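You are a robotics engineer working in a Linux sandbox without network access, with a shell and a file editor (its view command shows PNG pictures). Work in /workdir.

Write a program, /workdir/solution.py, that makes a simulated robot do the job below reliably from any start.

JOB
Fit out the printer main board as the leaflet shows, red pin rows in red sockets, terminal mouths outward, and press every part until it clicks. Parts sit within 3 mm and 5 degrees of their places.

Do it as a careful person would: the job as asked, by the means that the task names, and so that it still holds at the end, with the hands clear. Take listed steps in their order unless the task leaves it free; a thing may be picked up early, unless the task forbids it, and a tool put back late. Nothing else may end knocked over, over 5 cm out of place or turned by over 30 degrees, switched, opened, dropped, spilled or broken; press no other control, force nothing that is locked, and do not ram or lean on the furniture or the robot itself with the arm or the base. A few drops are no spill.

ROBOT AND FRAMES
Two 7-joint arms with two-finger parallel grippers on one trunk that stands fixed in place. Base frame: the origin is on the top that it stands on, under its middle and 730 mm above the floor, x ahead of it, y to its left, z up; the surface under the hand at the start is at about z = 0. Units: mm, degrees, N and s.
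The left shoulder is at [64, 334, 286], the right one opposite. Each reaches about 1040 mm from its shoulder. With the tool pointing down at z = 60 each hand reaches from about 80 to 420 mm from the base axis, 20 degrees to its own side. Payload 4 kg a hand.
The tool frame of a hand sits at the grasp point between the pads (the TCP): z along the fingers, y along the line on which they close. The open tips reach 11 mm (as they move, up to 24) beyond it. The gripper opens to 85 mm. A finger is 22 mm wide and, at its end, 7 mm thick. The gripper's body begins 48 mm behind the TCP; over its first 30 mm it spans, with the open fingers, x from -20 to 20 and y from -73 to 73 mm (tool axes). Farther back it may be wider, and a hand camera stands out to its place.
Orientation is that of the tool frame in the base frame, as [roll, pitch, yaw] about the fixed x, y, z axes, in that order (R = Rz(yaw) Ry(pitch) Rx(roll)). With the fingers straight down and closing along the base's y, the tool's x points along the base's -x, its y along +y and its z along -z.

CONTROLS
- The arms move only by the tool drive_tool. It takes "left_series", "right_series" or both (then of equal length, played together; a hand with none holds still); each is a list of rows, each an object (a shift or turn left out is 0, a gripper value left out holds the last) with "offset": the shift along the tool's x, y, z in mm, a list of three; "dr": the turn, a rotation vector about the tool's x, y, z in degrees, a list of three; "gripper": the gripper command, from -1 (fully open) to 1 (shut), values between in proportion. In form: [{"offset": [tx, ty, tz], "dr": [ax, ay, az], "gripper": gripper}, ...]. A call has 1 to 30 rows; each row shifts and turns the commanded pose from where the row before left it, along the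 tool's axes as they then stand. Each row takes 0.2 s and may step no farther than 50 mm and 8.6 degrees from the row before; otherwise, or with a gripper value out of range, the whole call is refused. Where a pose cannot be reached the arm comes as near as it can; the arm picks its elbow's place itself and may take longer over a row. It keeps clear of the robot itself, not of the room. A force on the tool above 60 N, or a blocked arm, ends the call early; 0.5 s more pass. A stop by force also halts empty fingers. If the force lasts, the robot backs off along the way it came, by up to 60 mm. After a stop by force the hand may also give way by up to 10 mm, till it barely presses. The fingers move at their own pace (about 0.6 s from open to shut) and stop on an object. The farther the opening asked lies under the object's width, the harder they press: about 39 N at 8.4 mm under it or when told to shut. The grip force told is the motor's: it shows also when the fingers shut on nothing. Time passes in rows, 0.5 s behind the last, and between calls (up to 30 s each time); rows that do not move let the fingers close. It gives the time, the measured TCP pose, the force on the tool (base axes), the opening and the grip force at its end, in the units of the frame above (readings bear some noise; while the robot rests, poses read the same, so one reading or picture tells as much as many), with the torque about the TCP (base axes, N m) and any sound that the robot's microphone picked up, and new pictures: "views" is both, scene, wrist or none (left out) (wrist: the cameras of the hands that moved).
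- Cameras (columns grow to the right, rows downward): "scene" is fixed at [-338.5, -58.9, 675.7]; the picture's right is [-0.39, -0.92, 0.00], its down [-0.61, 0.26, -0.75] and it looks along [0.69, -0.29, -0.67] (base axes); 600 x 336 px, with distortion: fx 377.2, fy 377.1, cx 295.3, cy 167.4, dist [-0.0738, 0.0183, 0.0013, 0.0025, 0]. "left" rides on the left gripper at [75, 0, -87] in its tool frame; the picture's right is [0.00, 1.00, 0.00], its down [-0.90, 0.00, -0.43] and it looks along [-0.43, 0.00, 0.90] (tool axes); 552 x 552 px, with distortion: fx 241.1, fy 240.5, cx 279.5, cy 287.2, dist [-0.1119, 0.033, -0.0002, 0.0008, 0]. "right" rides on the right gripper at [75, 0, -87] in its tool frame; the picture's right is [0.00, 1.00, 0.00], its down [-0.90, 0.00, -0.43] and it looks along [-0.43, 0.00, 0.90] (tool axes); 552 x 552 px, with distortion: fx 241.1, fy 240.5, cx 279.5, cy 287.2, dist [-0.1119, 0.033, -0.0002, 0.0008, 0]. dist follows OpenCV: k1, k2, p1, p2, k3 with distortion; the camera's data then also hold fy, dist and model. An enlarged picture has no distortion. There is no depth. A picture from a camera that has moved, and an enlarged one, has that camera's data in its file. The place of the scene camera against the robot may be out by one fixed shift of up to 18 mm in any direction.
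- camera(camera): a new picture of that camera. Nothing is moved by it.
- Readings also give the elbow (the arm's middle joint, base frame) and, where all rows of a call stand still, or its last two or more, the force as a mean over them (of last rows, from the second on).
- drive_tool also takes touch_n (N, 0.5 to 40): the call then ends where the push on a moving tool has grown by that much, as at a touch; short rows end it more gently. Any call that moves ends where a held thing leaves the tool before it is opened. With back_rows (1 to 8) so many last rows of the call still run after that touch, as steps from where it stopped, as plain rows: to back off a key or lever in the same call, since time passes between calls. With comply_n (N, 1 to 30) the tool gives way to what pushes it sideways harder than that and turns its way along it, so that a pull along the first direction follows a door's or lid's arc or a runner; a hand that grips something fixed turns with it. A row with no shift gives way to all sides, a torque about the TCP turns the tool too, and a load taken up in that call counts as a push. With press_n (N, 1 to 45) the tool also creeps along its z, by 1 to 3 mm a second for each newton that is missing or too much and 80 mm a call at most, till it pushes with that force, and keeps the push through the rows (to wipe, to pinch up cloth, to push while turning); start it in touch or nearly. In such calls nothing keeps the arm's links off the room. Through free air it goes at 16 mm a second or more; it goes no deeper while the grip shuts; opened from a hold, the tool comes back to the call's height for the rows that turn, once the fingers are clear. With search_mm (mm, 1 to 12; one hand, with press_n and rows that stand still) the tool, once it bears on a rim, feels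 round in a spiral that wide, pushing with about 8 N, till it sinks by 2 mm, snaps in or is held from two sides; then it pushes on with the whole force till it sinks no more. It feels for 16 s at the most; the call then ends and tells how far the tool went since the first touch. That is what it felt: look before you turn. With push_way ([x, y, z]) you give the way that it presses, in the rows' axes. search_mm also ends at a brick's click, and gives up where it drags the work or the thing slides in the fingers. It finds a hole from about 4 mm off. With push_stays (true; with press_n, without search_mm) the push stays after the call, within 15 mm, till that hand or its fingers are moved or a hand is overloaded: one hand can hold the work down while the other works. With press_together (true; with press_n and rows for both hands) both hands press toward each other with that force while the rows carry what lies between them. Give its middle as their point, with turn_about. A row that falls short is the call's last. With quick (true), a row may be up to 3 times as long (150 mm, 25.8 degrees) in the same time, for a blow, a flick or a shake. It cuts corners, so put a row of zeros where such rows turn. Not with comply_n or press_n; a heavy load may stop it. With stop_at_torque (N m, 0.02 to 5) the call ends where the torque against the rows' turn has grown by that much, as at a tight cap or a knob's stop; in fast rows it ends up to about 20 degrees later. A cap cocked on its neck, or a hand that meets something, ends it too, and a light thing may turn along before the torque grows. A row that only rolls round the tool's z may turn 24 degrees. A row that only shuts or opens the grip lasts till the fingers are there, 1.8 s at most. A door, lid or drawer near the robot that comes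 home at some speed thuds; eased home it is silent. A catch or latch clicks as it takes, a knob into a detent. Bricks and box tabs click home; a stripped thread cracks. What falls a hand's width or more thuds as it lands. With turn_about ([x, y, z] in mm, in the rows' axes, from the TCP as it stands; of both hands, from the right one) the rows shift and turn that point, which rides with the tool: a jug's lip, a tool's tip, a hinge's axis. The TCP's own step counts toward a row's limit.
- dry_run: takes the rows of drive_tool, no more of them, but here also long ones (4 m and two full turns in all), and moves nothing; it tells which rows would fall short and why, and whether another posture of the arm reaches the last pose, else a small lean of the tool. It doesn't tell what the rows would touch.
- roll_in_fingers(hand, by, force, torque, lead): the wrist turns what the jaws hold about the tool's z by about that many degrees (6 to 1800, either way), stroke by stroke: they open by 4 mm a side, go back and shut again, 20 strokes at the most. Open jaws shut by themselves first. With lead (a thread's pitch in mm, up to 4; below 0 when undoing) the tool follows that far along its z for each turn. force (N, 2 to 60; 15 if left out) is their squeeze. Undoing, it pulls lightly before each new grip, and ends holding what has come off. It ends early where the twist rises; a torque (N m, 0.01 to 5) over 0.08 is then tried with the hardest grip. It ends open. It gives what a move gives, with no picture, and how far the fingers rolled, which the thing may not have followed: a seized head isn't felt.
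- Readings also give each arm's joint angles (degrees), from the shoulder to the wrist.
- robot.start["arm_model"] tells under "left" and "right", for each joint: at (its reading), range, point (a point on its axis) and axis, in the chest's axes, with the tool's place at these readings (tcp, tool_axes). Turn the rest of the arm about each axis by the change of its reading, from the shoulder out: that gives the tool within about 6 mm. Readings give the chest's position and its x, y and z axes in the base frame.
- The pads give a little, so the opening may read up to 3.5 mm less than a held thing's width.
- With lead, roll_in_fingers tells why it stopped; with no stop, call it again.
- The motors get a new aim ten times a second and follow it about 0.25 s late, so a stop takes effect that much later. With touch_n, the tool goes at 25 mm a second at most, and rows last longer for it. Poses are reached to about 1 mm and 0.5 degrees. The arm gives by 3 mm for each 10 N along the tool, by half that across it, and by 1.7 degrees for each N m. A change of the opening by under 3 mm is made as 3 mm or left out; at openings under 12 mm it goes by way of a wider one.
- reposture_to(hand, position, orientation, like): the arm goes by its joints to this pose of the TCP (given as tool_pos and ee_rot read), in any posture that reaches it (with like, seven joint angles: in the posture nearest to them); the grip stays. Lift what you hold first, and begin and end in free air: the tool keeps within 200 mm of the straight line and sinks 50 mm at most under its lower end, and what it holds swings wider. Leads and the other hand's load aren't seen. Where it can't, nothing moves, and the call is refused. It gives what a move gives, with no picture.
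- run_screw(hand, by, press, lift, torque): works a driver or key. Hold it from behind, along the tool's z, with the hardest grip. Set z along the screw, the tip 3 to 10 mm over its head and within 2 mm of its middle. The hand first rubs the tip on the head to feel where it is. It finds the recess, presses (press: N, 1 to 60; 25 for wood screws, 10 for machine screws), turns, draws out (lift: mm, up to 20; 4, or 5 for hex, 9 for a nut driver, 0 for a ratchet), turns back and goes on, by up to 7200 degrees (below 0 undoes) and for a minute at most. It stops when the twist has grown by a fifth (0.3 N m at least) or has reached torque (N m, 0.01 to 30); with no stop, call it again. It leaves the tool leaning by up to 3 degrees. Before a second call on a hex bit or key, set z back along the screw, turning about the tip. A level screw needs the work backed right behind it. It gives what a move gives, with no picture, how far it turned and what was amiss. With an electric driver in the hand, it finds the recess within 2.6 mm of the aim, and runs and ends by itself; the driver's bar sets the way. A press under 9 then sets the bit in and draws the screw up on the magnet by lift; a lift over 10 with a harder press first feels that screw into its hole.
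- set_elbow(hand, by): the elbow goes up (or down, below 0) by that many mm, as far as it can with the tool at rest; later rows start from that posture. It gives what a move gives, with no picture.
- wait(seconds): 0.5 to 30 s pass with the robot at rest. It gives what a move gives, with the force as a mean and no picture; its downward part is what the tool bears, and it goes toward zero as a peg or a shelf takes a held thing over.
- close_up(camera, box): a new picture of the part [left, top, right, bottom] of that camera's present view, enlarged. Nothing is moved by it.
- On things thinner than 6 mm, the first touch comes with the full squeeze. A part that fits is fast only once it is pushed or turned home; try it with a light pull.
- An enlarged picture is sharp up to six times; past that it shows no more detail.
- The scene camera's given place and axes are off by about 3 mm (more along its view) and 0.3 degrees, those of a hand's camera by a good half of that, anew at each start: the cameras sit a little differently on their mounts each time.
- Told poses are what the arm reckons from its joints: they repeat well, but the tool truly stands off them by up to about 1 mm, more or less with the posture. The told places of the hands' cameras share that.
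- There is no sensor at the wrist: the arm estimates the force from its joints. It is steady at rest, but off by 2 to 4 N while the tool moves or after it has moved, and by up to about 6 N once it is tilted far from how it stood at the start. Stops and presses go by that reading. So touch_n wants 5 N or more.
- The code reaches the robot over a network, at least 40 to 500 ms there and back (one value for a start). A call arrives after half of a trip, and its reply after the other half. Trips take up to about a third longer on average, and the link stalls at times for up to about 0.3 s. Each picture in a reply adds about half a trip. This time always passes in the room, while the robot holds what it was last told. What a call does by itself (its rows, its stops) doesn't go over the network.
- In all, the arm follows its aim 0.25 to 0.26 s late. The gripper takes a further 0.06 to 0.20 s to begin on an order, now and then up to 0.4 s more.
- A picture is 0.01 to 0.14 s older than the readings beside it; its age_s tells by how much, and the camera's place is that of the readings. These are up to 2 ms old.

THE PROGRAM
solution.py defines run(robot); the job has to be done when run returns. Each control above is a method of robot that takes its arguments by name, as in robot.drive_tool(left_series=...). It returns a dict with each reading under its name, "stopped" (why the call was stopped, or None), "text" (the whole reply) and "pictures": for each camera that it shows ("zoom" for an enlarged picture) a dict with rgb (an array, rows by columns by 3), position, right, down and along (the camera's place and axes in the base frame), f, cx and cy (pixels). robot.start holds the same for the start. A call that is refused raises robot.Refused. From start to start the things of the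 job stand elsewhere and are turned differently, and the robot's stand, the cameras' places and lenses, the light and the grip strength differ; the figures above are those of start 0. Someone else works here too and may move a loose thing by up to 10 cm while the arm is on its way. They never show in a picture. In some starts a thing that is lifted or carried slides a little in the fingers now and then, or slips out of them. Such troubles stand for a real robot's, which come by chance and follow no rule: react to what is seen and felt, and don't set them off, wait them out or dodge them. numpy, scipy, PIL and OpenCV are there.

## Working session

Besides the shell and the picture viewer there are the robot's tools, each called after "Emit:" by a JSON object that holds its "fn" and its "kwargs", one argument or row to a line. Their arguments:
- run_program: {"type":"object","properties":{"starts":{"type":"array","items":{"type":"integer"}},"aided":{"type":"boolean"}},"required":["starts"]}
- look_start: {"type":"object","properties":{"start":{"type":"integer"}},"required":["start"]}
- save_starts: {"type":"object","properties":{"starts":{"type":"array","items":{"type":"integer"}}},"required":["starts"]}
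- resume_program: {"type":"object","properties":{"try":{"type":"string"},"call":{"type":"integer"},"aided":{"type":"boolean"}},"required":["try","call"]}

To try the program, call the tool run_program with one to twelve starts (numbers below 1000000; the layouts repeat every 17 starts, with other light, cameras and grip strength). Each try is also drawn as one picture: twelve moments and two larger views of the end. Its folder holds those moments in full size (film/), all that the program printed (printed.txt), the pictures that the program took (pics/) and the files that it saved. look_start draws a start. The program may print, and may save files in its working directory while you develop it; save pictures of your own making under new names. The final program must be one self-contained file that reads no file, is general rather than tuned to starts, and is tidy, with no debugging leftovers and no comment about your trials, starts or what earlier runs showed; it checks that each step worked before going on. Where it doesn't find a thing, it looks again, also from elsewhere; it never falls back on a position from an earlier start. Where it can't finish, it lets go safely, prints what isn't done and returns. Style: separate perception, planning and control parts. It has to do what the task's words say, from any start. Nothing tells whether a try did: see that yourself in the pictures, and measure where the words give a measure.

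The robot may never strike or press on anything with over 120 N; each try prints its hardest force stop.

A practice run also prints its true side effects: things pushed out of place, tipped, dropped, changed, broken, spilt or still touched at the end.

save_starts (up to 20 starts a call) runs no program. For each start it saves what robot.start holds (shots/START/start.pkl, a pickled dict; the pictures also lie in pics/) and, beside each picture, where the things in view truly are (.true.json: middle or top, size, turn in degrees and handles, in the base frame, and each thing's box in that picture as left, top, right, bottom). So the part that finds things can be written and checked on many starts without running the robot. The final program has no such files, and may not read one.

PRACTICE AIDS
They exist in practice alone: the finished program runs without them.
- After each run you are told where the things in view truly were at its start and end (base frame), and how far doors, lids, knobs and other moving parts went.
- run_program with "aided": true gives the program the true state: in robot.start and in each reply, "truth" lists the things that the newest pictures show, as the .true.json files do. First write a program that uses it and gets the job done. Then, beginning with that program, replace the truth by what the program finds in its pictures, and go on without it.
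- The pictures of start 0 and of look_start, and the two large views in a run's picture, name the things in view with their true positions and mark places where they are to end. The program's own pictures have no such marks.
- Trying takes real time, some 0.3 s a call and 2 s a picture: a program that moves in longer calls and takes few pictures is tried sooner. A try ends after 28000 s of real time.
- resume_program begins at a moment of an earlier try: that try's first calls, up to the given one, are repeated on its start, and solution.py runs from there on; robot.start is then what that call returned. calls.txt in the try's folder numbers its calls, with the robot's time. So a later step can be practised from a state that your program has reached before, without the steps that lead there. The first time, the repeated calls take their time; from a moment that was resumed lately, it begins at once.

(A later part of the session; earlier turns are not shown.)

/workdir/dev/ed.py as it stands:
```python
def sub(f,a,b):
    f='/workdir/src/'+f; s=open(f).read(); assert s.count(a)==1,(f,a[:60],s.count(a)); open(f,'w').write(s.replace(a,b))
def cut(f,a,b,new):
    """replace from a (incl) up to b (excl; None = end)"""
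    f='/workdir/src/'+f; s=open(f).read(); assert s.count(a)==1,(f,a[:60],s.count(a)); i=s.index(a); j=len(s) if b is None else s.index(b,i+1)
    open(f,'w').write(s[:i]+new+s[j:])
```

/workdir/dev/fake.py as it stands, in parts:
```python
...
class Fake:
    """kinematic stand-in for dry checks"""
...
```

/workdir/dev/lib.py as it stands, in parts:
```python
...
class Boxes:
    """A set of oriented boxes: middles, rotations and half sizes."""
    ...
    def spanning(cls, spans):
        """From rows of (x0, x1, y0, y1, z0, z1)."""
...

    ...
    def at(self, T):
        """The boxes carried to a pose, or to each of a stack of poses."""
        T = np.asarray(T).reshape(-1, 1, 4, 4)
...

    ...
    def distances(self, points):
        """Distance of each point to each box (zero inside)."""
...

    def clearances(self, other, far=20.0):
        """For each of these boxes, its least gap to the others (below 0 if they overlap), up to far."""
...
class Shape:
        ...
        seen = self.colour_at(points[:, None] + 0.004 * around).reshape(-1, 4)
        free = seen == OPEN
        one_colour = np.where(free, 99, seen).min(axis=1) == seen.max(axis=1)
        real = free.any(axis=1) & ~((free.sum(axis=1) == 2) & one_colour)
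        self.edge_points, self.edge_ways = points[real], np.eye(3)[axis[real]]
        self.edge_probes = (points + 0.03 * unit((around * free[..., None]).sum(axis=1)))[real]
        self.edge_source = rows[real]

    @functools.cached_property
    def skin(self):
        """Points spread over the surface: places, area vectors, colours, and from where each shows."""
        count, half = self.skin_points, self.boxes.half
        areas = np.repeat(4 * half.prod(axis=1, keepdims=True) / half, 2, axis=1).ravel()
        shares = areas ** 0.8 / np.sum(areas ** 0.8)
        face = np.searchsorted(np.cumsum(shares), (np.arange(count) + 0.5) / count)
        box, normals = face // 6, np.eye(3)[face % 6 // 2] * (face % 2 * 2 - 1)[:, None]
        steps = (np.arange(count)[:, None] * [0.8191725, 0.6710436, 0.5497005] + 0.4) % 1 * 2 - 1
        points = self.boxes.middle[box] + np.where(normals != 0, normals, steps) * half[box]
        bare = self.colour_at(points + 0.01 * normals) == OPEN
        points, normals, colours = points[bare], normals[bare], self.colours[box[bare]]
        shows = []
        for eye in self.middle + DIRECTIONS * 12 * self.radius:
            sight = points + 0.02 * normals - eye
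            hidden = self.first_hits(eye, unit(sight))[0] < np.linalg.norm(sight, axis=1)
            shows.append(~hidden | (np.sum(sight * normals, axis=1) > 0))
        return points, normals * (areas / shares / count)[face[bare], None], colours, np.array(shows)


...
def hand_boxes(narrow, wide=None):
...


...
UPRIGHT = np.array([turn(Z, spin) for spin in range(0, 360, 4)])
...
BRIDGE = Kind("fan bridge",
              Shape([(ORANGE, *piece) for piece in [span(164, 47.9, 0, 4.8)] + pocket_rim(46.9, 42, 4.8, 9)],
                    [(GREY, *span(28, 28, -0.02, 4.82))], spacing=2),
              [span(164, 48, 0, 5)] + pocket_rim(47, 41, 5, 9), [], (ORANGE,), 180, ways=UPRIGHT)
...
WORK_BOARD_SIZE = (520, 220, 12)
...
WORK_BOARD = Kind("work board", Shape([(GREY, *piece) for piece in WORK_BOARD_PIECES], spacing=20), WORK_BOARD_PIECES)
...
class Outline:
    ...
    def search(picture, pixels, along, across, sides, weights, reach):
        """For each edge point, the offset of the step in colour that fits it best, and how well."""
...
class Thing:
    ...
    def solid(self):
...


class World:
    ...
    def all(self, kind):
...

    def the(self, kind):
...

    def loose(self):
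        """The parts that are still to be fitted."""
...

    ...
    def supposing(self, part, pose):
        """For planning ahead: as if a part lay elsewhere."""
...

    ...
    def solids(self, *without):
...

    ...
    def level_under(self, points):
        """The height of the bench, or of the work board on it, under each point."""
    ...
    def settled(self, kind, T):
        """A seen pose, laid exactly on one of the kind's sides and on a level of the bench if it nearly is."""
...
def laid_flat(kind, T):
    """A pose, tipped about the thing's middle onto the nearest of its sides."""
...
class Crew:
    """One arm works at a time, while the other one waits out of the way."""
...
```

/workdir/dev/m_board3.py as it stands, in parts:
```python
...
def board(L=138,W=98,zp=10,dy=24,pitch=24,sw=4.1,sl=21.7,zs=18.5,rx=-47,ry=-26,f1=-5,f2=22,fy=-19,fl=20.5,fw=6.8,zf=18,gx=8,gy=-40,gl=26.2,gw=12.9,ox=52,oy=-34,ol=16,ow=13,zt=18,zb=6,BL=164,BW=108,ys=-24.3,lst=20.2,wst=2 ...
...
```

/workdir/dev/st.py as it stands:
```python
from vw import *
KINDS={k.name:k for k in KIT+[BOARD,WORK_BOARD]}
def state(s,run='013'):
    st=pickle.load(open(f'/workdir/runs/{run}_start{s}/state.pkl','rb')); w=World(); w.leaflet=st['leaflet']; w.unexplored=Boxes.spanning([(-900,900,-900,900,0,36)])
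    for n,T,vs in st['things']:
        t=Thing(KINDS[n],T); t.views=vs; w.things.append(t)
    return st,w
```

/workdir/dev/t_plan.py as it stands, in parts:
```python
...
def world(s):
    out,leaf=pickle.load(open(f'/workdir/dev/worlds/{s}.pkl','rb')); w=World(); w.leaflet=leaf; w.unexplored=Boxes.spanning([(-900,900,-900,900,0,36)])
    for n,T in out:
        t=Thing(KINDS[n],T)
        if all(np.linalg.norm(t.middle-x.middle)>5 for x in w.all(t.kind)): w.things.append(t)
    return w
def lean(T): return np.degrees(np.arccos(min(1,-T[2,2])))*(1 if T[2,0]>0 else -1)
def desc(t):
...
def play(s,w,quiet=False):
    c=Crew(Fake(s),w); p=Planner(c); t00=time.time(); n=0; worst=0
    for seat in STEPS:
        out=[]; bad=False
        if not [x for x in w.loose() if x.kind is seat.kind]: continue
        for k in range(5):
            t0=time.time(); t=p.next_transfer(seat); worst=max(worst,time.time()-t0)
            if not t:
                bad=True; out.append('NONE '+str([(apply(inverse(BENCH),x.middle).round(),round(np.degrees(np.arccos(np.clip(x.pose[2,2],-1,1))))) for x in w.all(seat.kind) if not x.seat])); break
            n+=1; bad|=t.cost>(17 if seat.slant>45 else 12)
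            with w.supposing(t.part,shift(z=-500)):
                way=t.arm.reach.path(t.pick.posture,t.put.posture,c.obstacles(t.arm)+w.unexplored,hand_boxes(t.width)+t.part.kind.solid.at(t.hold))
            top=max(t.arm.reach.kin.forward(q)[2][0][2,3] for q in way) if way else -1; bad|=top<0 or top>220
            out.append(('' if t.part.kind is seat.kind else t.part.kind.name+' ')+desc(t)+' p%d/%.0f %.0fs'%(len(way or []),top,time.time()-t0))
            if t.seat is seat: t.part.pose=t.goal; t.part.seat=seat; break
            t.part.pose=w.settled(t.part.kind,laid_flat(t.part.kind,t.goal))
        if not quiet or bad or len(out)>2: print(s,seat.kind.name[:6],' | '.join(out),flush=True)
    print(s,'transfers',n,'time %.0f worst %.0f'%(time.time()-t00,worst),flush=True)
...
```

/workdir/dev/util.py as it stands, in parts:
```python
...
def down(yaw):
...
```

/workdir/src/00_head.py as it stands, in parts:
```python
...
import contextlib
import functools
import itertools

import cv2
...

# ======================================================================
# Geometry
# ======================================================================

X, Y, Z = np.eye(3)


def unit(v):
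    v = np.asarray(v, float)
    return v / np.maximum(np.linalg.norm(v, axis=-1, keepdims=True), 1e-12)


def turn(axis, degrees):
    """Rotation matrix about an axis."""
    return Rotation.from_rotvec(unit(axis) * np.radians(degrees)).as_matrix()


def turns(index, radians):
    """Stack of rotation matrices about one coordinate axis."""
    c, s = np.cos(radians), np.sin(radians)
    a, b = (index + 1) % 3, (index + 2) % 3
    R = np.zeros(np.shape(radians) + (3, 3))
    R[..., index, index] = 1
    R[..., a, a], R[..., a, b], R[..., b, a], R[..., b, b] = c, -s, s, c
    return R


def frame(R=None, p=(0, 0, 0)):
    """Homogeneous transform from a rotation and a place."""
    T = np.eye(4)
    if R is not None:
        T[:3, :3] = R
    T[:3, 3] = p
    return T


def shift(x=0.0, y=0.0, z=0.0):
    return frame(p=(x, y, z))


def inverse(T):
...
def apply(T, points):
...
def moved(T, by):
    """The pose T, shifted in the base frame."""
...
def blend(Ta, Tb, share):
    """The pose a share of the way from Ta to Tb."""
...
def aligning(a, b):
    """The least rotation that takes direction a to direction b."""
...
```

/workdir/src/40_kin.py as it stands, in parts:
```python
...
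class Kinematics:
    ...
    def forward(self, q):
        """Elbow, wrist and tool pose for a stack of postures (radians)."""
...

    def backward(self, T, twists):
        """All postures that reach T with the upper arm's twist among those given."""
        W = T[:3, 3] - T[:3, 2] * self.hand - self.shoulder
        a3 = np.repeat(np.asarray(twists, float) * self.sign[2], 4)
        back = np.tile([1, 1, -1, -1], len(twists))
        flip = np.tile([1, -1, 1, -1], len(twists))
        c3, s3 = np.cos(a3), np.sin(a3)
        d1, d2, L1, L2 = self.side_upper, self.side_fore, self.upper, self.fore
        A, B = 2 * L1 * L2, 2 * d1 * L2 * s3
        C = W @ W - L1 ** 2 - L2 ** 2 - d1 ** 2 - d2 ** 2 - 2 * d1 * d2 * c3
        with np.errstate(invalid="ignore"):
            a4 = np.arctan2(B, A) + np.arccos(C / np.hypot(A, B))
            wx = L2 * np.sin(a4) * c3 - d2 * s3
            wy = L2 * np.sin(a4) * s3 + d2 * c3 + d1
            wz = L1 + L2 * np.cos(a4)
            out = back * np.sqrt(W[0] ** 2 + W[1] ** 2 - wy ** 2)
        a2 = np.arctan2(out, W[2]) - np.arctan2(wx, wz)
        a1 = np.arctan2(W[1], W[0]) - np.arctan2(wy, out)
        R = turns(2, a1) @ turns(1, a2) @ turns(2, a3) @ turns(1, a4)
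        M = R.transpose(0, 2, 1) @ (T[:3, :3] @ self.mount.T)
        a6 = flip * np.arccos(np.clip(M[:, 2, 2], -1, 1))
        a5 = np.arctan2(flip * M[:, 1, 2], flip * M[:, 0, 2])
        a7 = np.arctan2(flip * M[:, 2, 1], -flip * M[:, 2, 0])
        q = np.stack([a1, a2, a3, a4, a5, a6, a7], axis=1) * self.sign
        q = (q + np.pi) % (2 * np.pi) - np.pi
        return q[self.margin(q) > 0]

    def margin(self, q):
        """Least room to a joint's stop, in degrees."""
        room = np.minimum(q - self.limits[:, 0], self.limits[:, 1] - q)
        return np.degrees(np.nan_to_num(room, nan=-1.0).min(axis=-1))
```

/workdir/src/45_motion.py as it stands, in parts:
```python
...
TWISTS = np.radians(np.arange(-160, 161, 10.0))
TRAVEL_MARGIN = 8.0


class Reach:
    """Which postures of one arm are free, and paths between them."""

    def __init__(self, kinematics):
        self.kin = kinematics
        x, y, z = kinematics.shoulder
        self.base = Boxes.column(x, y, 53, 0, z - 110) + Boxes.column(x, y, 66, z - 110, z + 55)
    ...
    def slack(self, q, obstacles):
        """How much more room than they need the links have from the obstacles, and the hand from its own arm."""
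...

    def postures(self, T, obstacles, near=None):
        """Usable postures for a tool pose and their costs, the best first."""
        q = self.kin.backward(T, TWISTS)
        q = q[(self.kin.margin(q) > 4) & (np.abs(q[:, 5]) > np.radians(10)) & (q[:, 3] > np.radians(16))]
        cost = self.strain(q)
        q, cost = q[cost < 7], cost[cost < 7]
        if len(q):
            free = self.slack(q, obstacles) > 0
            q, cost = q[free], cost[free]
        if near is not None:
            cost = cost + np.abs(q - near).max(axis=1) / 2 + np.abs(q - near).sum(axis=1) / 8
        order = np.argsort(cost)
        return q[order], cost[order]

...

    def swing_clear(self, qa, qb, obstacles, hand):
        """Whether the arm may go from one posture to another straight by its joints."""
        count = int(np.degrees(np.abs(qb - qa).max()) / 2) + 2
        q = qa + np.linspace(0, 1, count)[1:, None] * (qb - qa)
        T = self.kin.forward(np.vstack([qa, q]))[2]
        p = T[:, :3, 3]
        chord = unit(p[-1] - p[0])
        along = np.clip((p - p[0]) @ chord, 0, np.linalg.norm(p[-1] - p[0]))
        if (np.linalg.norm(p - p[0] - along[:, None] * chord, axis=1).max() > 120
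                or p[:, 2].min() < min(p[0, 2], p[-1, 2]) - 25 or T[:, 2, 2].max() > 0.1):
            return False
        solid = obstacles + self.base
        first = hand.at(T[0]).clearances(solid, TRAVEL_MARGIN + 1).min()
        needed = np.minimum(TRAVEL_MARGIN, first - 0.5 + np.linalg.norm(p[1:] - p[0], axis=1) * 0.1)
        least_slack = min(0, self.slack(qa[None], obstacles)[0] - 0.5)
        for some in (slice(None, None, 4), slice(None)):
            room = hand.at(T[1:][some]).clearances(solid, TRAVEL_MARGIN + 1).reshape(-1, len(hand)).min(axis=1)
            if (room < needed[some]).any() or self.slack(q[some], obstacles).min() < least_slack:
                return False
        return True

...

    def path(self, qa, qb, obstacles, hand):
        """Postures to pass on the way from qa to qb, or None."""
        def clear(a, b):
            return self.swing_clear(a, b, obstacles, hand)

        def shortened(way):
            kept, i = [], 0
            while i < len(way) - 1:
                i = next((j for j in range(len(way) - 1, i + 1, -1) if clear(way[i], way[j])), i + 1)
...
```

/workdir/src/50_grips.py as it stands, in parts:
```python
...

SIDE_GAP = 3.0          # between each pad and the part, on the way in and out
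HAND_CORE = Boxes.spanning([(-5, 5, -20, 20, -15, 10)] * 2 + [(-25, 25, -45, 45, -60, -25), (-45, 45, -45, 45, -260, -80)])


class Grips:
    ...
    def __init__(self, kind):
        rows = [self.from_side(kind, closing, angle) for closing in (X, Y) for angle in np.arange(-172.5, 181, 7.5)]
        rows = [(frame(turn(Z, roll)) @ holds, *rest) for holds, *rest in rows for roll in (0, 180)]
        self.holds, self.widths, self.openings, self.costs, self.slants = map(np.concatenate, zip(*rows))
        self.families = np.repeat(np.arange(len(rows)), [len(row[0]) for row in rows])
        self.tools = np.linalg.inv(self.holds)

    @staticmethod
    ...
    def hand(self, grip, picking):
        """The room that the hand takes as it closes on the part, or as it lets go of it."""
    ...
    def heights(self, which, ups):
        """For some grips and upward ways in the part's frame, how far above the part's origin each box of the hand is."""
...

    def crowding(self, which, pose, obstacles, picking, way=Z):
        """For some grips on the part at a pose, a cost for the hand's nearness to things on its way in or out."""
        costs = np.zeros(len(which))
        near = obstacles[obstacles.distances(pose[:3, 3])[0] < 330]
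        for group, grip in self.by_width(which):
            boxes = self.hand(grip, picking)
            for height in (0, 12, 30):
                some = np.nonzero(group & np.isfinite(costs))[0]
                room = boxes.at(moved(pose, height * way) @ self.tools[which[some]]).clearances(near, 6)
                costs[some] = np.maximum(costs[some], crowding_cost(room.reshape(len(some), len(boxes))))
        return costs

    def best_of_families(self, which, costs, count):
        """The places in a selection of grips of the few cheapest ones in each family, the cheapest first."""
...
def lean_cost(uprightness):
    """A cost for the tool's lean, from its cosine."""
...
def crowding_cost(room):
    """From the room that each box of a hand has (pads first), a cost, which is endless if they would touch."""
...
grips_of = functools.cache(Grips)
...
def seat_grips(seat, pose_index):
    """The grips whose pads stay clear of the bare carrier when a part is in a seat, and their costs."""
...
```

View /workdir/start0/pics/000_scene.png

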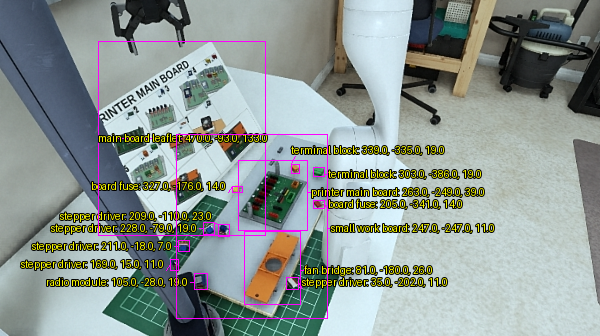

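```bash
cd /workdir && cp -r src /workdir/dev/src_bak1 && cat > /tmp/e1.py <<'EOF'
import sys; sys.path.insert(0,'/workdir/dev')
from ed import *
sub('00_head.py','import functools\n','import functools\nimport heapq\n')
cut('40_kin.py','    def backward(self, T, twists):','    def margin(self, q):','''    def backward(self, T, twists):
        """For each of a stack of tool poses, the postures that reach it with these twists of the upper arm, or NaN."""
        T = np.reshape(T, (-1, 1, 4, 4))
        x, y, z = np.moveaxis(T[..., :3, 3] - T[..., :3, 2] * self.hand - self.shoulder, -1, 0)
        a3 = np.tile(np.repeat(np.asarray(twists, float) * self.sign[2], 4), (len(T), 1))
        back = np.tile([1, 1, -1, -1], len(twists))
        flip = np.tile([1, -1, 1, -1], len(twists))
        c3, s3 = np.cos(a3), np.sin(a3)
        d1, d2, L1, L2 = self.side_upper, self.side_fore, self.upper, self.fore
        A, B = 2 * L1 * L2, 2 * d1 * L2 * s3
        C = x ** 2 + y ** 2 + z ** 2 - L1 ** 2 - L2 ** 2 - d1 ** 2 - d2 ** 2 - 2 * d1 * d2 * c3
        with np.errstate(invalid="ignore"):
            a4 = np.arctan2(B, A) + np.arccos(C / np.hypot(A, B))
            wx = L2 * np.sin(a4) * c3 - d2 * s3
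            wy = L2 * np.sin(a4) * s3 + d2 * c3 + d1
            wz = L1 + L2 * np.cos(a4)
            out = back * np.sqrt(x ** 2 + y ** 2 - wy ** 2)
        a2 = np.arctan2(out, z) - np.arctan2(wx, wz)
        a1 = np.arctan2(y, x) - np.arctan2(wy, out)
        R = turns(2, a1) @ turns(1, a2) @ turns(2, a3) @ turns(1, a4)
        M = R.swapaxes(-1, -2) @ (T[..., :3, :3] @ self.mount.T)
        a6 = flip * np.arccos(np.clip(M[..., 2, 2], -1, 1))
        a5 = np.arctan2(flip * M[..., 1, 2], flip * M[..., 0, 2])
        a7 = np.arctan2(flip * M[..., 2, 1], -flip * M[..., 2, 0])
        return (np.stack([a1, a2, a3, a4, a5, a6, a7], axis=-1) * self.sign + np.pi) % (2 * np.pi) - np.pi

''')
cut('45_motion.py','    def postures(self, T, obstacles, near=None):','    def swing_clear(','''    def solutions(self, T, twists):
        """For each of a stack of tool poses, some postures and their strains, which are endless if they are of no use."""
        q = self.kin.backward(T, twists)
        usable = (self.kin.margin(q) > 4) & (np.abs(q[..., 5]) > np.radians(10)) & (q[..., 3] > np.radians(16))
        strains = np.full(usable.shape, np.inf)
        strains[usable] = self.strain(q[usable])
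        return q, np.where(strains < 7, strains, np.inf)

    def least_strains(self, T):
        """Roughly, the least strain with which each of a stack of tool poses is reached."""
        return self.solutions(T, TWISTS[4:-4:3])[1].min(axis=1)

    def postures(self, T, obstacles, near=None):
        """Free postures for a tool pose and their costs, the best first."""
        q, cost = self.solutions(T, TWISTS)
        q, cost = q[np.isfinite(cost)], cost[np.isfinite(cost)]
        if len(q):
            free = self.slack(q, obstacles) > 0
            q, cost = q[free], cost[free]
        if near is not None:
            cost = cost + joint_travel(q, near)
        order = np.argsort(cost)
        return q[order], cost[order]

    def follow(self, q, T):
        """The posture that a short straight move from q to the pose T ends in, or None."""
        found = self.kin.backward(T, q[2] + np.radians([0, -4, 4, -8, 8]))[0]
        found = found[(self.kin.margin(found) > 3) & (found[:, 3] > np.radians(10))]
        if not len(found):
            return None
        best = found[np.argmin(np.abs(found - q).sum(axis=1))]
        return best if np.abs(best - q).max() < np.radians(45) else None

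''')
sub('45_motion.py','''TRAVEL_MARGIN = 8.0

''','''TRAVEL_MARGIN = 8.0


def joint_travel(qa, qb):
    """A cost for going from one posture to another."""
    change = np.abs(qa - qb)
    return change.max(axis=-1) / 3 + change[..., :6].sum(axis=-1) / 5

''')
cut('45_motion.py','    def path(self, qa, qb, obstacles, hand):',None,'''    def level_way(self, qa, qb, height, pieces):
        """Postures on the way from qa to qb that keep the tool on a straight line at a height, and no more aslant."""
        Ta, Tb = self.kin.forward(np.array([qa, qb]))[2]
        way = []
        for share in np.linspace(0, 1, pieces + 1):
            q, line = qa + share * (qb - qa), Ta + share * (Tb - Ta)
            T = self.kin.forward(q)[2][0]
            goal = frame(aligning(T[:3, 2], line[:3, 2]) @ T[:3, :3], (*line[:2, 3], max(line[2, 3], height)))
            for part in np.linspace(0, 1, 5)[1:]:
                closer = self.follow(q, blend(T, goal, part))
                q = q if closer is None else closer
            way.append(q)
        return way

    def path(self, qa, qb, obstacles, hand):
        """Postures to pass on the way from qa to qb, as low as may be; None if there is no way."""
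        def clear(a, b):
            return self.swing_clear(a, b, obstacles, hand)

        if clear(qa, qb):
            return [qb]
        for height, pieces in ((85, 4), (115, 4), (115, 9), (160, 6), (230, 6), (340, 4)):
            way = [qa, *self.level_way(qa, qb, height, pieces), qb]
            if all(map(clear, way, way[1:])):
                break
        else:
            way = self.random_way(qa, qb, clear)
        if way is None:
            return None
        kept, i = [], 0
        while i < len(way) - 1:
            i = next((j for j in range(len(way) - 1, i + 1, -1) if clear(way[i], way[j])), i + 1)
            kept.append(way[i])
        return kept

    def random_way(self, qa, qb, clear):
        """Grow a tree of free moves from each end until the two meet."""
        trees = [[[qa]], [[qb]]]
        for tree, height in itertools.product(trees, (60, 150)):
            root = tree[0][0]
            high = self.raised(root, height)
            if clear(root, high) and clear(high, root):
                tree.append([root, high])
        for attempt in range(400):
            goal = qa + (qb - qa) * self.random.uniform() + self.random.normal(0, 0.25 + attempt / 500, 7)
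            goal[1] *= self.random.uniform(0.3, 1)
            goal[3] -= self.random.uniform(0, 0.6)
            goal = np.clip(goal, self.kin.limits[:, 0] + 0.1, self.kin.limits[:, 1] - 0.1)
            arrived = []
            for tree in trees:
                branch = min(tree, key=lambda branch: np.linalg.norm(branch[-1] - goal))
                while np.abs(branch[-1] - goal).max() > 1e-6:
                    q = branch[-1]
                    step = q + (goal - q) * min(1, 0.7 / np.abs(goal - q).max())
                    if not (clear(q, step) if tree is trees[0] else clear(step, q)):
                        break
                    branch = branch + [step]
                    tree.append(branch)
                else:
                    arrived.append(branch)
            if len(arrived) == 2:
                return arrived[0] + arrived[1][-2::-1]
        return None
''')
sub('50_grips.py','''HAND_CORE = Boxes.spanning([(-5, 5, -20, 20, -15, 10)] * 2 + [(-25, 25, -45, 45, -60, -25), (-45, 45, -45, 45, -260, -80)])
''','')
sub('50_grips.py','''        self.tools = np.linalg.inv(self.holds)
''','''        self.kind, self.tools, self.every = kind, np.linalg.inv(self.holds), np.arange(len(self.holds))
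''')
sub('50_grips.py','''    def crowding(self, which, pose''','''    @functools.cached_property
    def on_sides(self):
        """For each side that the part may lie on in the open: each grip's cost of taking it, and of setting it down.

        It may be set down a little tipped, which spares the hand some lean; its upward way then comes third.
        """
        corners, ahead, result = self.kind.solid.corners(), self.tools[:, :3, 2], []
        for rest in self.kind.rests:
            away = unit(ahead - np.outer(ahead @ rest, rest))
            ups, costs = np.array([unit(rest - np.tan(np.radians(tip)) * away) for tip in TIPS]), []
            for tip, up in zip(TIPS, ups):
                room = self.heights(self.every, up) - (up @ corners.T).min(axis=1)[:, None]
                room[:, :2] -= 1
                costs.append(crowding_cost(np.minimum(room, 6)) + lean_cost(-np.sum(ahead * up, axis=1)) + (tip / 7) ** 2)
            result.append((costs[0], np.min(costs, axis=0), ups[np.argmin(costs, axis=0), self.every]))
        return result

    def crowding(self, which, pose''')
sub('50_grips.py','''on the way in and out

''','''on the way in and out
TIPS = (0, 4, 8)        # degrees by which a part may be left to drop onto its side

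''')
cut('50_grips.py','''

# ======================================================================
# Planning: transfers''',None,'')
open('/workdir/src/55_plan.py','w').write('''

# ======================================================================
# Planning: transfers
# ======================================================================

ONE_MORE = 4.0          # the cost of any transfer besides the one into the seat
MAKING_ROOM = 30.0      # that of moving a neighbour out of the way


class Stop:
    """A tool pose at which a part is taken or left, and the pose and posture above it that it is reached from."""

    def __init__(self, tool, hover, posture, strain):
        self.tool, self.hover, self.posture, self.cost = tool, hover, posture, strain_cost(strain)


class Transfer:
    """One arm takes a part in one grip and leaves it at a goal pose: on a level, or in a seat."""

    def __init__(self, arm, part, grip, pick, put, goal, cost, seat=None):
        grips = grips_of(part.kind)
        self.arm, self.part, self.pick, self.put, self.goal, self.seat = arm, part, pick, put, goal, seat
        self.hold, self.width, self.opening = grips.holds[grip], grips.widths[grip], grips.openings[grip]
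        self.family = grips.families[grip]
        self.cost = cost + pick.cost + put.cost + joint_travel(pick.posture, put.posture) / 2


def strain_cost(strain):
    return 0.4 * strain


def cheapest(options):
    """Best-first search. An option is a cost with a transfer, or a least cost with a generator of finer options."""
    heap, order = [], itertools.count()
    while not isinstance(options, Transfer):
        for cost, option in options:
            if np.isfinite(cost):
                heapq.heappush(heap, (cost, next(order), option))
        if not heap:
            return None
        options = heapq.heappop(heap)[2]
    return options


class Planner:
    """Finds the next transfer toward filling a seat, in the world as it is known just now."""

    def __init__(self, crew, seat, failures=()):
        self.crew, self.world, self.seat, self.failures = crew, crew.world, seat, failures
        self.arms, self.carrier = list(crew.arms.values()), crew.world.the(seat.carrier)
        self.free_spots, self.lying_poses = functools.cache(self.free_spots), functools.cache(self.lying_poses)

    def next_transfer(self):
        parts = [part for part in self.world.loose() if part.kind is self.seat.kind]
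        neighbours = [thing for thing in self.world.loose() if thing.kind is not BRIDGE
                      and any(0 < np.linalg.norm(thing.middle - part.middle) < 60 + thing.kind.shape.radius for part in parts)]
        return cheapest([(0, self.into_seat(part)) for part in parts]
                        + [(2 * ONE_MORE, self.onto_level(part, True)) for part in parts]
                        + [(MAKING_ROOM, self.onto_level(thing, False)) for thing in neighbours])

    def obstacles(self, *without):
        return sum((arm.reach.base for arm in self.arms), self.world.obstacles(*without))

    def stop(self, arm, T, boxes, part, way=Z, near=None):
        """How an arm, with boxes that ride with its tool, comes to the pose T along a way; None if it can't."""
        obstacles = self.crew.obstacles(arm, part)
        postures, _ = arm.reach.postures(T, obstacles, near)
        if not len(postures):
            return None
        all_round = self.crew.obstacles(arm) + self.world.unexplored
        for height in range(20, 121, 10):
            raised = boxes.at(moved(T, height * way))
            if raised.clearances(obstacles + arm.reach.base, 5).min() < 1.5:
                return None
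            if raised.clearances(all_round, 15).min() > TRAVEL_MARGIN + 2:
                break
        else:
            return None
        for q, strain in zip(postures[:4], arm.reach.strain(postures[:4])):
            for share in (0.5, 1):
                q = None if q is None else arm.reach.follow(q, moved(T, share * height * way))
            if q is not None and arm.reach.slack(q[None], all_round)[0] > 0:
                return Stop(T, moved(T, height * way), q, strain)
        return None

    def pick_stop(self, arm, part, grip):
        grips = grips_of(part.kind)
        return self.stop(arm, part.pose @ grips.tools[grip], grips.hand(grip, True), part)

    def put_stop(self, arm, kind, grip, goal, part=None, way=Z, near=None):
        grips = grips_of(kind)
        boxes = grips.hand(grip, False) + kind.solid.at(grips.holds[grip])
        return self.stop(arm, goal @ grips.tools[grip], boxes, part, way, near)

    def families(self, part, which, extra):
        """Some grips on a part by families: the least cost in each, its most promising grips and their costs so far."""
        grips, up = grips_of(part.kind), part.pose[2, :3]
        room = grips.heights(which, up) + part.pose[2, 3]
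        room[:, :2] -= self.world.level_under(part.solid.corners()).min()
        costs = grips.costs[which] + extra + lean_cost(-grips.tools[which, :3, 2] @ up)
        for failure in self.failures:
            costs += ONE_MORE * (failure.part.kind is part.kind) * (grips.families[which] == failure.family)
        rough = costs + crowding_cost(np.minimum(room, 6))
        few = grips.best_of_families(which, rough, 60)
        for family in np.unique(grips.families[which[few]]):
            some = few[grips.families[which[few]] == family]
            yield rough[some[0]], which[some], costs[some]

    def seat_crowding(self, which, goal, part=None):
        grips, way = grips_of(self.seat.kind), goal[:3, 2]
        return (grips.crowding(which, goal, self.obstacles(part, self.carrier), False, way)
                + grips.crowding(which, goal, self.carrier.solid, False, way) / 4)

    def into_seat(self, part):
        def by_family(which, costs, goal):
            costs = costs + grips_of(part.kind).crowding(which, part.pose, self.obstacles(part), True)
            costs += self.seat_crowding(which, goal, part)
            for arm in self.arms:
                yield costs.min(), by_arm(arm, which[costs.argmin()], costs.min(), goal)

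        def by_arm(arm, grip, cost, goal):
            pick = self.pick_stop(arm, part, grip)
            put = pick and self.put_stop(arm, part.kind, grip, goal, part, goal[:3, 2], pick.posture)
            if put:
                transfer = Transfer(arm, part, grip, pick, put, goal, cost, self.seat)
                yield transfer.cost, transfer

        for index, pose in enumerate(self.seat.poses):
            for least, which, costs in self.families(part, *seat_grips(self.seat, index)):
                yield least + 1.5, by_family(which, costs, self.carrier.pose @ pose)

    def last_steps(self, taking):
        """The best grips into the seat, given each grip's cost of taking the part: cost, grip and arms."""
        grips, options, steps = grips_of(self.seat.kind), [], []
        for index, pose in enumerate(self.seat.poses):
            goal, (which, costs) = self.carrier.pose @ pose, seat_grips(self.seat, index)
            costs = costs + grips.costs[which] + taking[which]
            few = grips.best_of_families(which, costs, 12)
            which, costs = which[few], costs[few] + self.seat_crowding(which[few], goal)
            options += [(costs[i], which[i], goal) for i in grips.best_of_families(which, costs, 1)]
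        for cost, grip, goal in sorted(options, key=lambda option: option[0]):
            if steps and cost > min(step[0] for step in steps) + 1.5:
                break
            puts = [(arm, self.put_stop(arm, self.seat.kind, grip, goal, way=goal[:3, 2])) for arm in self.arms]
            steps += [(cost + put.cost, grip, [arm]) for arm, put in puts if put]
        return steps

    @functools.cached_property
    def next_steps(self):
        """For each side that the part may lie on, the best grips to go on with: cost of all that follows, grip, arms."""
        grips = grips_of(self.seat.kind)
        steps = last = [self.last_steps(taking) for taking, _, _ in grips.on_sides]
        for _ in range(2):
            onward = [putting + min((step[0] for step in some), default=np.inf)
                      for (_, putting, _), some in zip(grips.on_sides, steps)]
            steps = []
            for (taking, _, _), own in zip(grips.on_sides, last):
                costs = ONE_MORE + 3 + grips.costs + taking + np.min(onward, axis=0)
                some = own + [(costs[grip], grip, self.arms) for grip in grips.best_of_families(grips.every, costs, 1)[:4]]
                some.sort(key=lambda step: step[0])
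                steps.append([step for step in some[:6] if step[0] < some[0][0] + 2])
        return steps

    def free_spots(self, part):
        """Places on the work board with room to set a part down, and their costs."""
        board, (length, width, height) = self.world.the(WORK_BOARD), WORK_BOARD_SIZE
        spots = apply(board.pose, [(x, y, height) for x in np.arange(-length / 2 + 30, length / 2 - 29, 20)
                                   for y in np.arange(-width / 2 + 30, width / 2 - 29, 20)])
        room = (self.world.solids(part, board) + board.solid[1:]).distances(spots).min(axis=1) - min(part.kind.shape.radius, 30)
        costs = 30 / np.clip(room, 1, 45) + np.linalg.norm(spots - part.middle, axis=1) / 400
        kept = []
        for i in np.argsort(costs):
            if room[i] > 10 and all(np.linalg.norm(spots[i] - spots[k]) > 35 for k in kept):
                kept.append(i)
        return spots[kept], costs[kept]

    def awkwardness(self, arms, part, grip, poses, picking):
        """A rough cost of a grip on a part at each of many poses: how near things are, and how the arm is strained."""
        grips = grips_of(part.kind)
        tools, boxes = poses @ grips.tools[grip], grips.hand(grip, picking)
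        room = boxes.at(tools).clearances(self.obstacles(part), 12).reshape(len(tools), len(boxes))
        costs = crowding_cost(np.minimum(room + np.repeat([2, 0], [2, len(boxes) - 2]), 12))
        free = np.isfinite(costs)
        costs[free] += strain_cost(np.min([arm.reach.least_strains(tools[free]) for arm in arms], axis=0))
        return costs

    def lying_poses(self, part, side, for_seat):
        """Poses of a part on one of its sides at the free spots, with the cost of each and the step that follows it."""
        (spots, costs), spins, rest = self.free_spots(part), UPRIGHT[::5], part.kind.rests[side]
        poses = np.array([lying(part.kind, R @ aligning(rest, Z), spot) for spot in spots for R in spins]).reshape(-1, 4, 4)
        costs, steps = np.repeat(costs, len(spins)), np.full(len(poses), None)
        if for_seat and len(poses):
            options = self.next_steps[side]
            onward = np.array([cost - 0.5 + self.awkwardness(arms, part, grip, poses, True) for cost, grip, arms in options])
            costs, steps = costs + onward.min(axis=0), [options[i] for i in onward.argmin(axis=0)]
        return [(costs[i], poses[i], steps[i]) for i in np.argsort(costs)[:200] if np.isfinite(costs[i])]

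    def onto_level(self, part, for_seat):
        grips = grips_of(part.kind)

        def by_family(side, which, costs, onward):
            costs = costs + grips.crowding(which, part.pose, self.obstacles(part), True)
            for arm in self.arms:
                yield costs.min() + onward, by_arm(arm, side, which[costs.argmin()], costs.min())

        def by_arm(arm, side, grip, cost):
            pick = self.pick_stop(arm, part, grip)
            places = self.lying_poses(part, side, for_seat) if pick else ()
            if places:
                tipped = aligning(grips.on_sides[side][2][grip], part.kind.rests[side])
                goals = np.array([lying(part.kind, T[:3, :3] @ tipped, (*apply(T, part.kind.shape.middle)[:2], WORK_BOARD_SIZE[2]))
                                  for _, T, _ in places])
                costs = cost - 0.5 + self.awkwardness([arm], part, grip, goals, False) + [place[0] for place in places]
                for i in np.argsort(costs)[:12]:
                    yield costs[i] + pick.cost + 0.3, by_goal(arm, grip, pick, goals[i], costs[i], *places[i][1:])

        def by_goal(arm, grip, pick, goal, cost, landed, step):
            put = self.put_stop(arm, part.kind, grip, goal, part, near=pick.posture)
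            with self.world.supposing(part, landed):
                leads_on = put and (not step or any(self.pick_stop(next_arm, part, step[1]) for next_arm in step[2]))
            if leads_on:
                transfer = Transfer(arm, part, grip, pick, put, goal, cost - put.cost)
                yield transfer.cost, transfer

        for side, (_, putting, _) in enumerate(grips.on_sides):
            if not for_seat or self.next_steps[side]:
                onward = 1.5 + (self.next_steps[side][0][0] if for_seat else 0)
                extra = putting + (ONE_MORE if for_seat else MAKING_ROOM)
                for least, which, costs in self.families(part, grips.every, extra):
                    yield least + onward, by_family(side, which, costs, onward)


def lying(kind, R, spot):
    """The pose of a part, turned by R, whose middle is above a spot and whose lowest corner is level with it."""
    middle, lowest = R @ kind.shape.middle, (kind.solid.corners() @ R[2]).min()
    return frame(R, np.subtract(spot, (middle[0], middle[1], lowest)))
''')
EOF
python3 /tmp/e1.py && python3 dev/build.py && cd dev && sed -i 's/c=Crew(Fake(s),w); p=Planner(c); t00/c=Crew(Fake(s),w); t00/; s/t=p.next_transfer(seat); worst/t=Planner(c,seat).next_transfer(); worst/; s/bad|=t.cost>(17 if seat.slant>45 else 12)/bad|=bool(t.seat) and t.cost>(17 if seat.slant>45 else 10)/' t_plan.py && export OMP_NUM_THREADS=1 && timeout 550 python3 t_plan.py 0
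```

```text
0 steppe t0 l w13 s0 -0>0 seat c2.8 p3/115 1s
0 steppe t0 l w13 s0 0>-0 seat c2.5 p3/115 0s
0 steppe t104 l w20 s45 59>-41 [219  80] c14.3 p2/160 2s | t0 l w13 s0 0>0 seat c2.7 p2/115 0s
0 steppe t104 l w20 s112 -8>-8 [229  75] c23.1 p1/84 1s | t104 r w13 s45 59>-45 [220  81] c12.7 p0/-1 2s | t0 l w13 s0 -0>0 seat c2.8 p2/115 0s
0 steppe t180 r w15 s135 -45>28 [186  30] c26.8 p2/340 1s | t107 l w15 s68 -40>64 [220  22] c14.2 p2/230 1s | t0 l w13 s0 0>0 seat c2.8 p3/115 0s
0 radio  t0 l w34 s8 -8>-7 seat c4.3 p1/84 1s
0 red fu t87 l w19 s38 49>-38 seat c13.5 p2/382 1s
0 yellow NONE [(array([355., 107.,  14.]), 87)]
0 green  t90 r w24 s45 -45>45 [220  81] c10.4 p2/115 2s | t0 l w24 s0 -0>-0 seat c2.4 p2/210 0s
0 orange t90 l w14 s75 -15>67 [219  22] c15.3 p4/325 2s | t0 l w13 s0 -0>-0 seat c2.4 p2/276 0s
0 fan br t0 l w48 s0 0>-0 seat c2.3 p2/118 0s
0 fan t24 r w40 s23 34>22 seat c6.5 p1/112 3s
0 transfers 18 time 19 worst 3
```

```bash
cd /workdir/dev && cat > t8.py <<'EOF'
from t_plan import *
s=int(sys.argv[1]); w=world(s); c=Crew(Fake(s),w)
print(np.degrees(c.arms['left'].reach.kin.limits).T)
for seat in STEPS:
    for k in range(4):
        t=Planner(c,seat).next_transfer()
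        if not t: break
        R=t.arm.reach
        with w.supposing(t.part,shift(z=-500)):
            ob=c.obstacles(t.arm)+w.unexplored; hand=hand_boxes(t.width)+t.part.kind.solid.at(t.hold)
            way=R.path(t.pick.posture,t.put.posture,ob,hand)
            top=max(R.kin.forward(q)[2][0][2,3] for q in way) if way else -1
            if top<0 or top>165:
                print(seat.kind.name,desc(t),top); print('  ',np.degrees(t.pick.posture).round(),t.pick.hover[:3,3].round()); print('  ',np.degrees(t.put.posture).round(),t.put.hover[:3,3].round())
                lw=[t.pick.posture,*R.level_way(t.pick.posture,t.put.posture,115,9),t.put.posture]
                for a,b in zip(lw,lw[1:]):
                    T=R.kin.forward(b)[2][0]
                    print('     ',np.degrees(b).round(),T[:3,3].round(),round(lean(T)),R.swing_clear(a,b,ob,hand),'slack %.0f'%R.slack(b[None],ob)[0],'hand %.0f'%hand.at(T).clearances(ob+R.base).min())
        if t.seat is seat: t.part.pose=t.goal; t.part.seat=seat; break
        t.part.pose=w.settled(t.part.kind,laid_flat(t.part.kind,t.goal))
EOF
OMP_NUM_THREADS=1 python3 t8.py 0
```

```text
[[-175. -126. -175.    2. -175. -117. -175.]
 [ 175.  126.  175.  145.  175.  117.  175.]]
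stepper driver t0 r w13 s45 59>-45 [220  81] c12.7 -1
   [  96.   63.   30.   89.    1.   86. -148.] [208. -73.  77.]
   [ 21.  43.   0. 114. -31.  63. -16.] [ 235. -106.   84.]
      [  96.   58.   30.   90.    3.   90. -148.] [208. -73. 115.] 59 False slack -17 hand 20
      [  91.   54.   27.   92.    3.   87. -136.] [211. -76. 115.] 54 False slack -53 hand 20
      [  85.   49.   23.   95.    1.   83. -124.] [214. -80. 115.] 48 False slack -61 hand 7
      [  77.   44.   20.   98.   -2.   79. -111.] [217. -84. 115.] 41 False slack -68 hand 3
      [ 69.  40.  17. 101.  -7.  75. -97.] [220. -88. 115.] 35 False slack -62 hand 2
      [ 58.  37.  13. 105. -12.  72. -82.] [223. -91. 115.] -32 True slack 5 hand 20
      [ 48.  36.  10. 108. -18.  69. -66.] [226. -95. 115.] -33 True slack 69 hand 20
      [ 38.  36.   7. 111. -24.  68. -49.] [229. -99. 115.] -36 True slack 71 hand 20
      [ 29.  37.   3. 113. -28.  67. -34.] [ 232. -103.  115.] -41 True slack 74 hand 20
      [ 21.  39.   0. 114. -30.  67. -19.] [ 235. -106.  115.] -45 True slack 78 hand 20
      [ 21.  43.   0. 114. -31.  63. -16.] [ 235. -106.   84.] -45 True slack 62 hand 16
stepper driver t0 r w15 s135 -45>28 [186  30] c26.8 340.0
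   [165.  39.   0. 141.  30.  45.   0.] [  15. -206.   80.]
   [ 38.  31. -10. 125. -16.  47. 155.] [ 155. -110.   86.]
      [165.  31.   0. 140.  26.  52.   5.] [  15. -206.  115.] -45 False slack 71 hand 0
      [152.  35.  -1. 141.  26.  46.  16.] [  28. -207.   86.] -41 True slack 49 hand 6
      [139.  32.  -2. 141.  23.  44.  31.] [  37. -207.   83.] -37 False slack 21 hand 5
      [124.  30.  -3. 140.  19.  42.  48.] [  42. -204.   81.] -32 True slack 8 hand 8
      [108.  28.  -4. 139.  14.  41.  67.] [  47. -195.   79.] -27 False slack -15 hand 5
      [ 89.  19.  -6. 142.   9.  36.  88.] [  67. -171.   91.] -16 False slack 35 hand 15
      [ 68.  14.  -7. 142.  -3.  33. 118.] [  95. -149.  104.] 9 True slack 74 hand 20
      [ 50.  14.  -8. 138. -14.  37. 142.] [ 124. -131.  115.] 14 True slack 83 hand 20
      [ 43.  21.  -9. 131. -16.  45. 149.] [ 139. -121.  115.] 21 True slack 67 hand 20
      [ 38.  27. -10. 124. -15.  53. 154.] [ 155. -110.  115.] 28 True slack 68 hand 20
      [ 38.  31. -10. 125. -16.  47. 155.] [ 155. -110.   86.] 28 True slack 69 hand 16
stepper driver t0 l w15 s68 -40>64 [220  22] c14.2 230.0000000000001
   [ 92.  47. -20.  95.  51.  73.  30.] [ 125. -115.   99.]
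   [ 42.  56.   0. 136.  64. -68.  11.] [ 178. -121.   76.]
      [ 92.  46. -20.  95.  50.  74.  32.] [ 125. -115.  115.] -40 True slack 3 hand 18
      [ 92.  41. -18. 102.  52.  64.  27.] [ 131. -116.  115.] -36 False slack -4 hand 13
      [ 90.  35. -16. 110.  56.  52.  19.] [ 137. -117.  115.] -32 False slack -15 hand 10
      [ 93.  29.  -5. 120.  63.  33.   8.] [ 143. -117.  115.] -30 False slack -14 hand 8
      [ 88.  26.  -3. 129.  95.  18. -28.] [ 149. -118.  115.] -31 True slack 28 hand 8
      [ 97.  27.  23. 138.  22. -20.  41.] [ 154. -119.  115.] 36 False slack 48 hand 11
      [ 62.  30.  -7. 141.  22. -34.  45.] [ 160. -119.  115.] 43 False slack 79 hand 17
      [ 52.  41.  -4. 139.  46. -46.  26.] [ 162. -121.   82.] 48 True slack 74 hand 13
      [ 46.  43.  -2. 140.  56. -58.  16.] [ 172. -120.  115.] 58 True slack 51 hand 20
      [ 42.  48.   0. 137.  66. -65.   5.] [ 178. -121.  115.] 64 True slack 25 hand 20
      [ 42.  56.   0. 136.  64. -68.  11.] [ 178. -121.   76.] 64 True slack 18 hand 16
red fuse t0 l w19 s38 49>-38 seat c13.5 381.8743964664716
   [ 74.  48.   0. 109.  16. -26.  -8.] [ 203. -323.   77.]
   [ 53.  51.   0.  83. -50.  52. -63.] [ 262. -243.   82.]
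      [ 74.  43.   0. 108.  20. -21. -12.] [ 203. -323.  115.] 49 False slack 95 hand 0
      [ 60.  44. -16. 107.  15. -15. -13.] [ 209. -314.  115.] 47 True slack 82 hand 13
      [ 47.  47. -32. 105. -13.  -8.   7.] [ 216. -305.  115.] 45 True slack 61 hand 20
      [ 45.  47. -32. 103.  61.  -2. -82.] [ 222. -296.  115.] 43 True slack 46 hand 20
      [ 42.  47. -32. 100. -36.   8.  -0.] [ 229. -287.  115.] 41 True slack 34 hand 20
      [ 40.  48. -32.  97. -27.  15. -25.] [ 235. -278.  115.] -40 True slack 23 hand 20
      [ 39.  49. -32.  93. -23.  23. -44.] [ 242. -269.  115.] -39 True slack 13 hand 20
      [ 46.  47. -16.  90. -41.  36. -45.] [ 249. -260.  115.] -38 True slack 54 hand 20
      [ 54.  47.   0.  86. -51.  49. -53.] [ 255. -251.  115.] -38 True slack 76 hand 20
      [ 53.  48.   0.  82. -48.  55. -67.] [ 262. -243.  115.] -38 True slack 75 hand 20
      [ 53.  51.   0.  83. -50.  52. -63.] [ 262. -243.   82.] -38 True slack 65 hand 17
green terminal t0 l w24 s0 -0>-0 seat c2.4 209.60115155654557
   [ 70.  36.   0. 103.   0.  41. -60.] [213. -98.  79.]
   [  73.   56.    0.   57.   -0.   67. -118.] [ 241. -282.   90.]
      [ 70.  33.   0. 101.   0.  47. -60.] [213. -98. 115.] 0 True slack 86 hand 20
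      [ 71.  35.   0.  97.  -0.  49. -67.] [ 216. -119.  115.] 0 True slack 87 hand 20
      [ 71.  37.   0.  92.  -0.  51. -73.] [ 219. -139.  115.] 0 True slack 69 hand 20
      [ 72.  39.   0.  88.  -0.  53. -80.] [ 222. -160.  115.] 0 True slack 51 hand 12
      [ 72.  41.   0.  83.  -0.  56. -86.] [ 225. -180.  115.] 0 True slack 35 hand 12
      [ 72.  44.   0.  78.  -0.  58. -93.] [ 228. -200.  115.] 0 True slack 20 hand 12
      [ 73.  46.   0.  73.  -0.  61. -99.] [ 231. -221.  115.] 0 True slack 8 hand 20
      [  73.   49.    0.   68.   -0.   64. -106.] [ 234. -241.  115.] 0 False slack -0 hand 20
      [  73.   51.    0.   62.   -0.   67. -112.] [ 238. -262.  115.] 0 False slack -3 hand 20
      [  73.   54.    0.   55.   -0.   70. -118.] [ 241. -282.  115.] 0 True slack -0 hand 20
      [  73.   56.    0.   57.   -0.   67. -118.] [ 241. -282.   90.] 0 True slack 6 hand 13
orange terminal t0 l w14 s75 -15>67 [219  22] c15.3 324.79912362672286
   [77. 70. 10. 28.  6. 80. 95.] [ 325. -337.   81.]
   [ 40.  58.   0. 135.  65. -72.  14.] [ 177. -122.   80.]
      [76. 69. 10. 25.  6. 85. 96.] [ 325. -337.  115.] -15 False slack -4 hand 20
      [77. 57.  9. 51.  3. 65. 88.] [ 308. -314.  115.] -12 False slack 5 hand 20
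      [68. 49. -8. 69. 15. 50. 76.] [ 292. -290.  115.] -14 True slack 15 hand 20
      [ 59.  44. -17.  84.  17.  35.  73.] [ 276. -266.  115.] 19 True slack 60 hand 20
      [ 48.  41. -26.  98.  18.  20.  73.] [ 259. -242.  115.] 27 True slack 64 hand 20
      [ 52.  37. -12. 110. 110. -15. -22.] [ 243. -218.  115.] 36 True slack 73 hand 20
      [ 46.  38. -13. 119.  72. -25.  15.] [ 227. -194.  115.] 45 True slack 53 hand 20
      [ 40.  41. -14. 127.  63. -39.  23.] [ 210. -170.  115.] 53 True slack 23 hand 20
      [ 46.  45.   1. 133.  64. -60.  15.] [ 194. -146.  115.] 61 True slack 15 hand 20
      [ 40.  52.   0. 137.  67. -70.   9.] [ 177. -122.  115.] 67 True slack 21 hand 20
      [ 40.  58.   0. 135.  65. -72.  14.] [ 177. -122.   80.] 67 True slack 18 hand 16
orange terminal t0 l w13 s0 -0>-0 seat c2.4 275.82916672886614
   [ 77.  39.   0.  97.   0.  44. 123.] [ 170. -141.   79.]
   [ 71.  62.   0.  43.  -0.  75. 154.] [ 276. -309.   90.]
      [ 77.  35.   0.  95.   0.  50. 123.] [ 170. -141.  115.] 0 True slack 58 hand 20
      [ 76.  38.   0.  90.  -0.  52. 127.] [ 182. -159.  115.] 0 True slack 40 hand 20
      [ 75.  40.   0.  86.  -0.  54. 130.] [ 194. -178.  115.] 0 True slack 24 hand 20
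      [ 74.  42.   0.  81.  -0.  57. 134.] [ 206. -197.  115.] 0 True slack 11 hand 20
      [ 74.  45.   0.  76.  -0.  60. 137.] [ 217. -215.  115.] 0 True slack 1 hand 20
      [ 73.  48.   0.  70.  -0.  62. 141.] [ 229. -234.  115.] 0 False slack -2 hand 19
      [ 73.  50.   0.  64.  -0.  66. 144.] [ 241. -253.  115.] 0 True slack 2 hand 14
      [ 72.  53.   0.  57.  -0.  69. 147.] [ 253. -271.  115.] 0 True slack 12 hand 18
      [ 72.  57.   0.  50.  -0.  73. 151.] [ 264. -290.  115.] 0 True slack 23 hand 20
      [ 71.  61.   0.  41.  -0.  78. 154.] [ 276. -309.  115.] 0 True slack 27 hand 20
      [ 71.  62.   0.  43.  -0.  75. 154.] [ 276. -309.   90.] 0 True slack 31 hand 17
```

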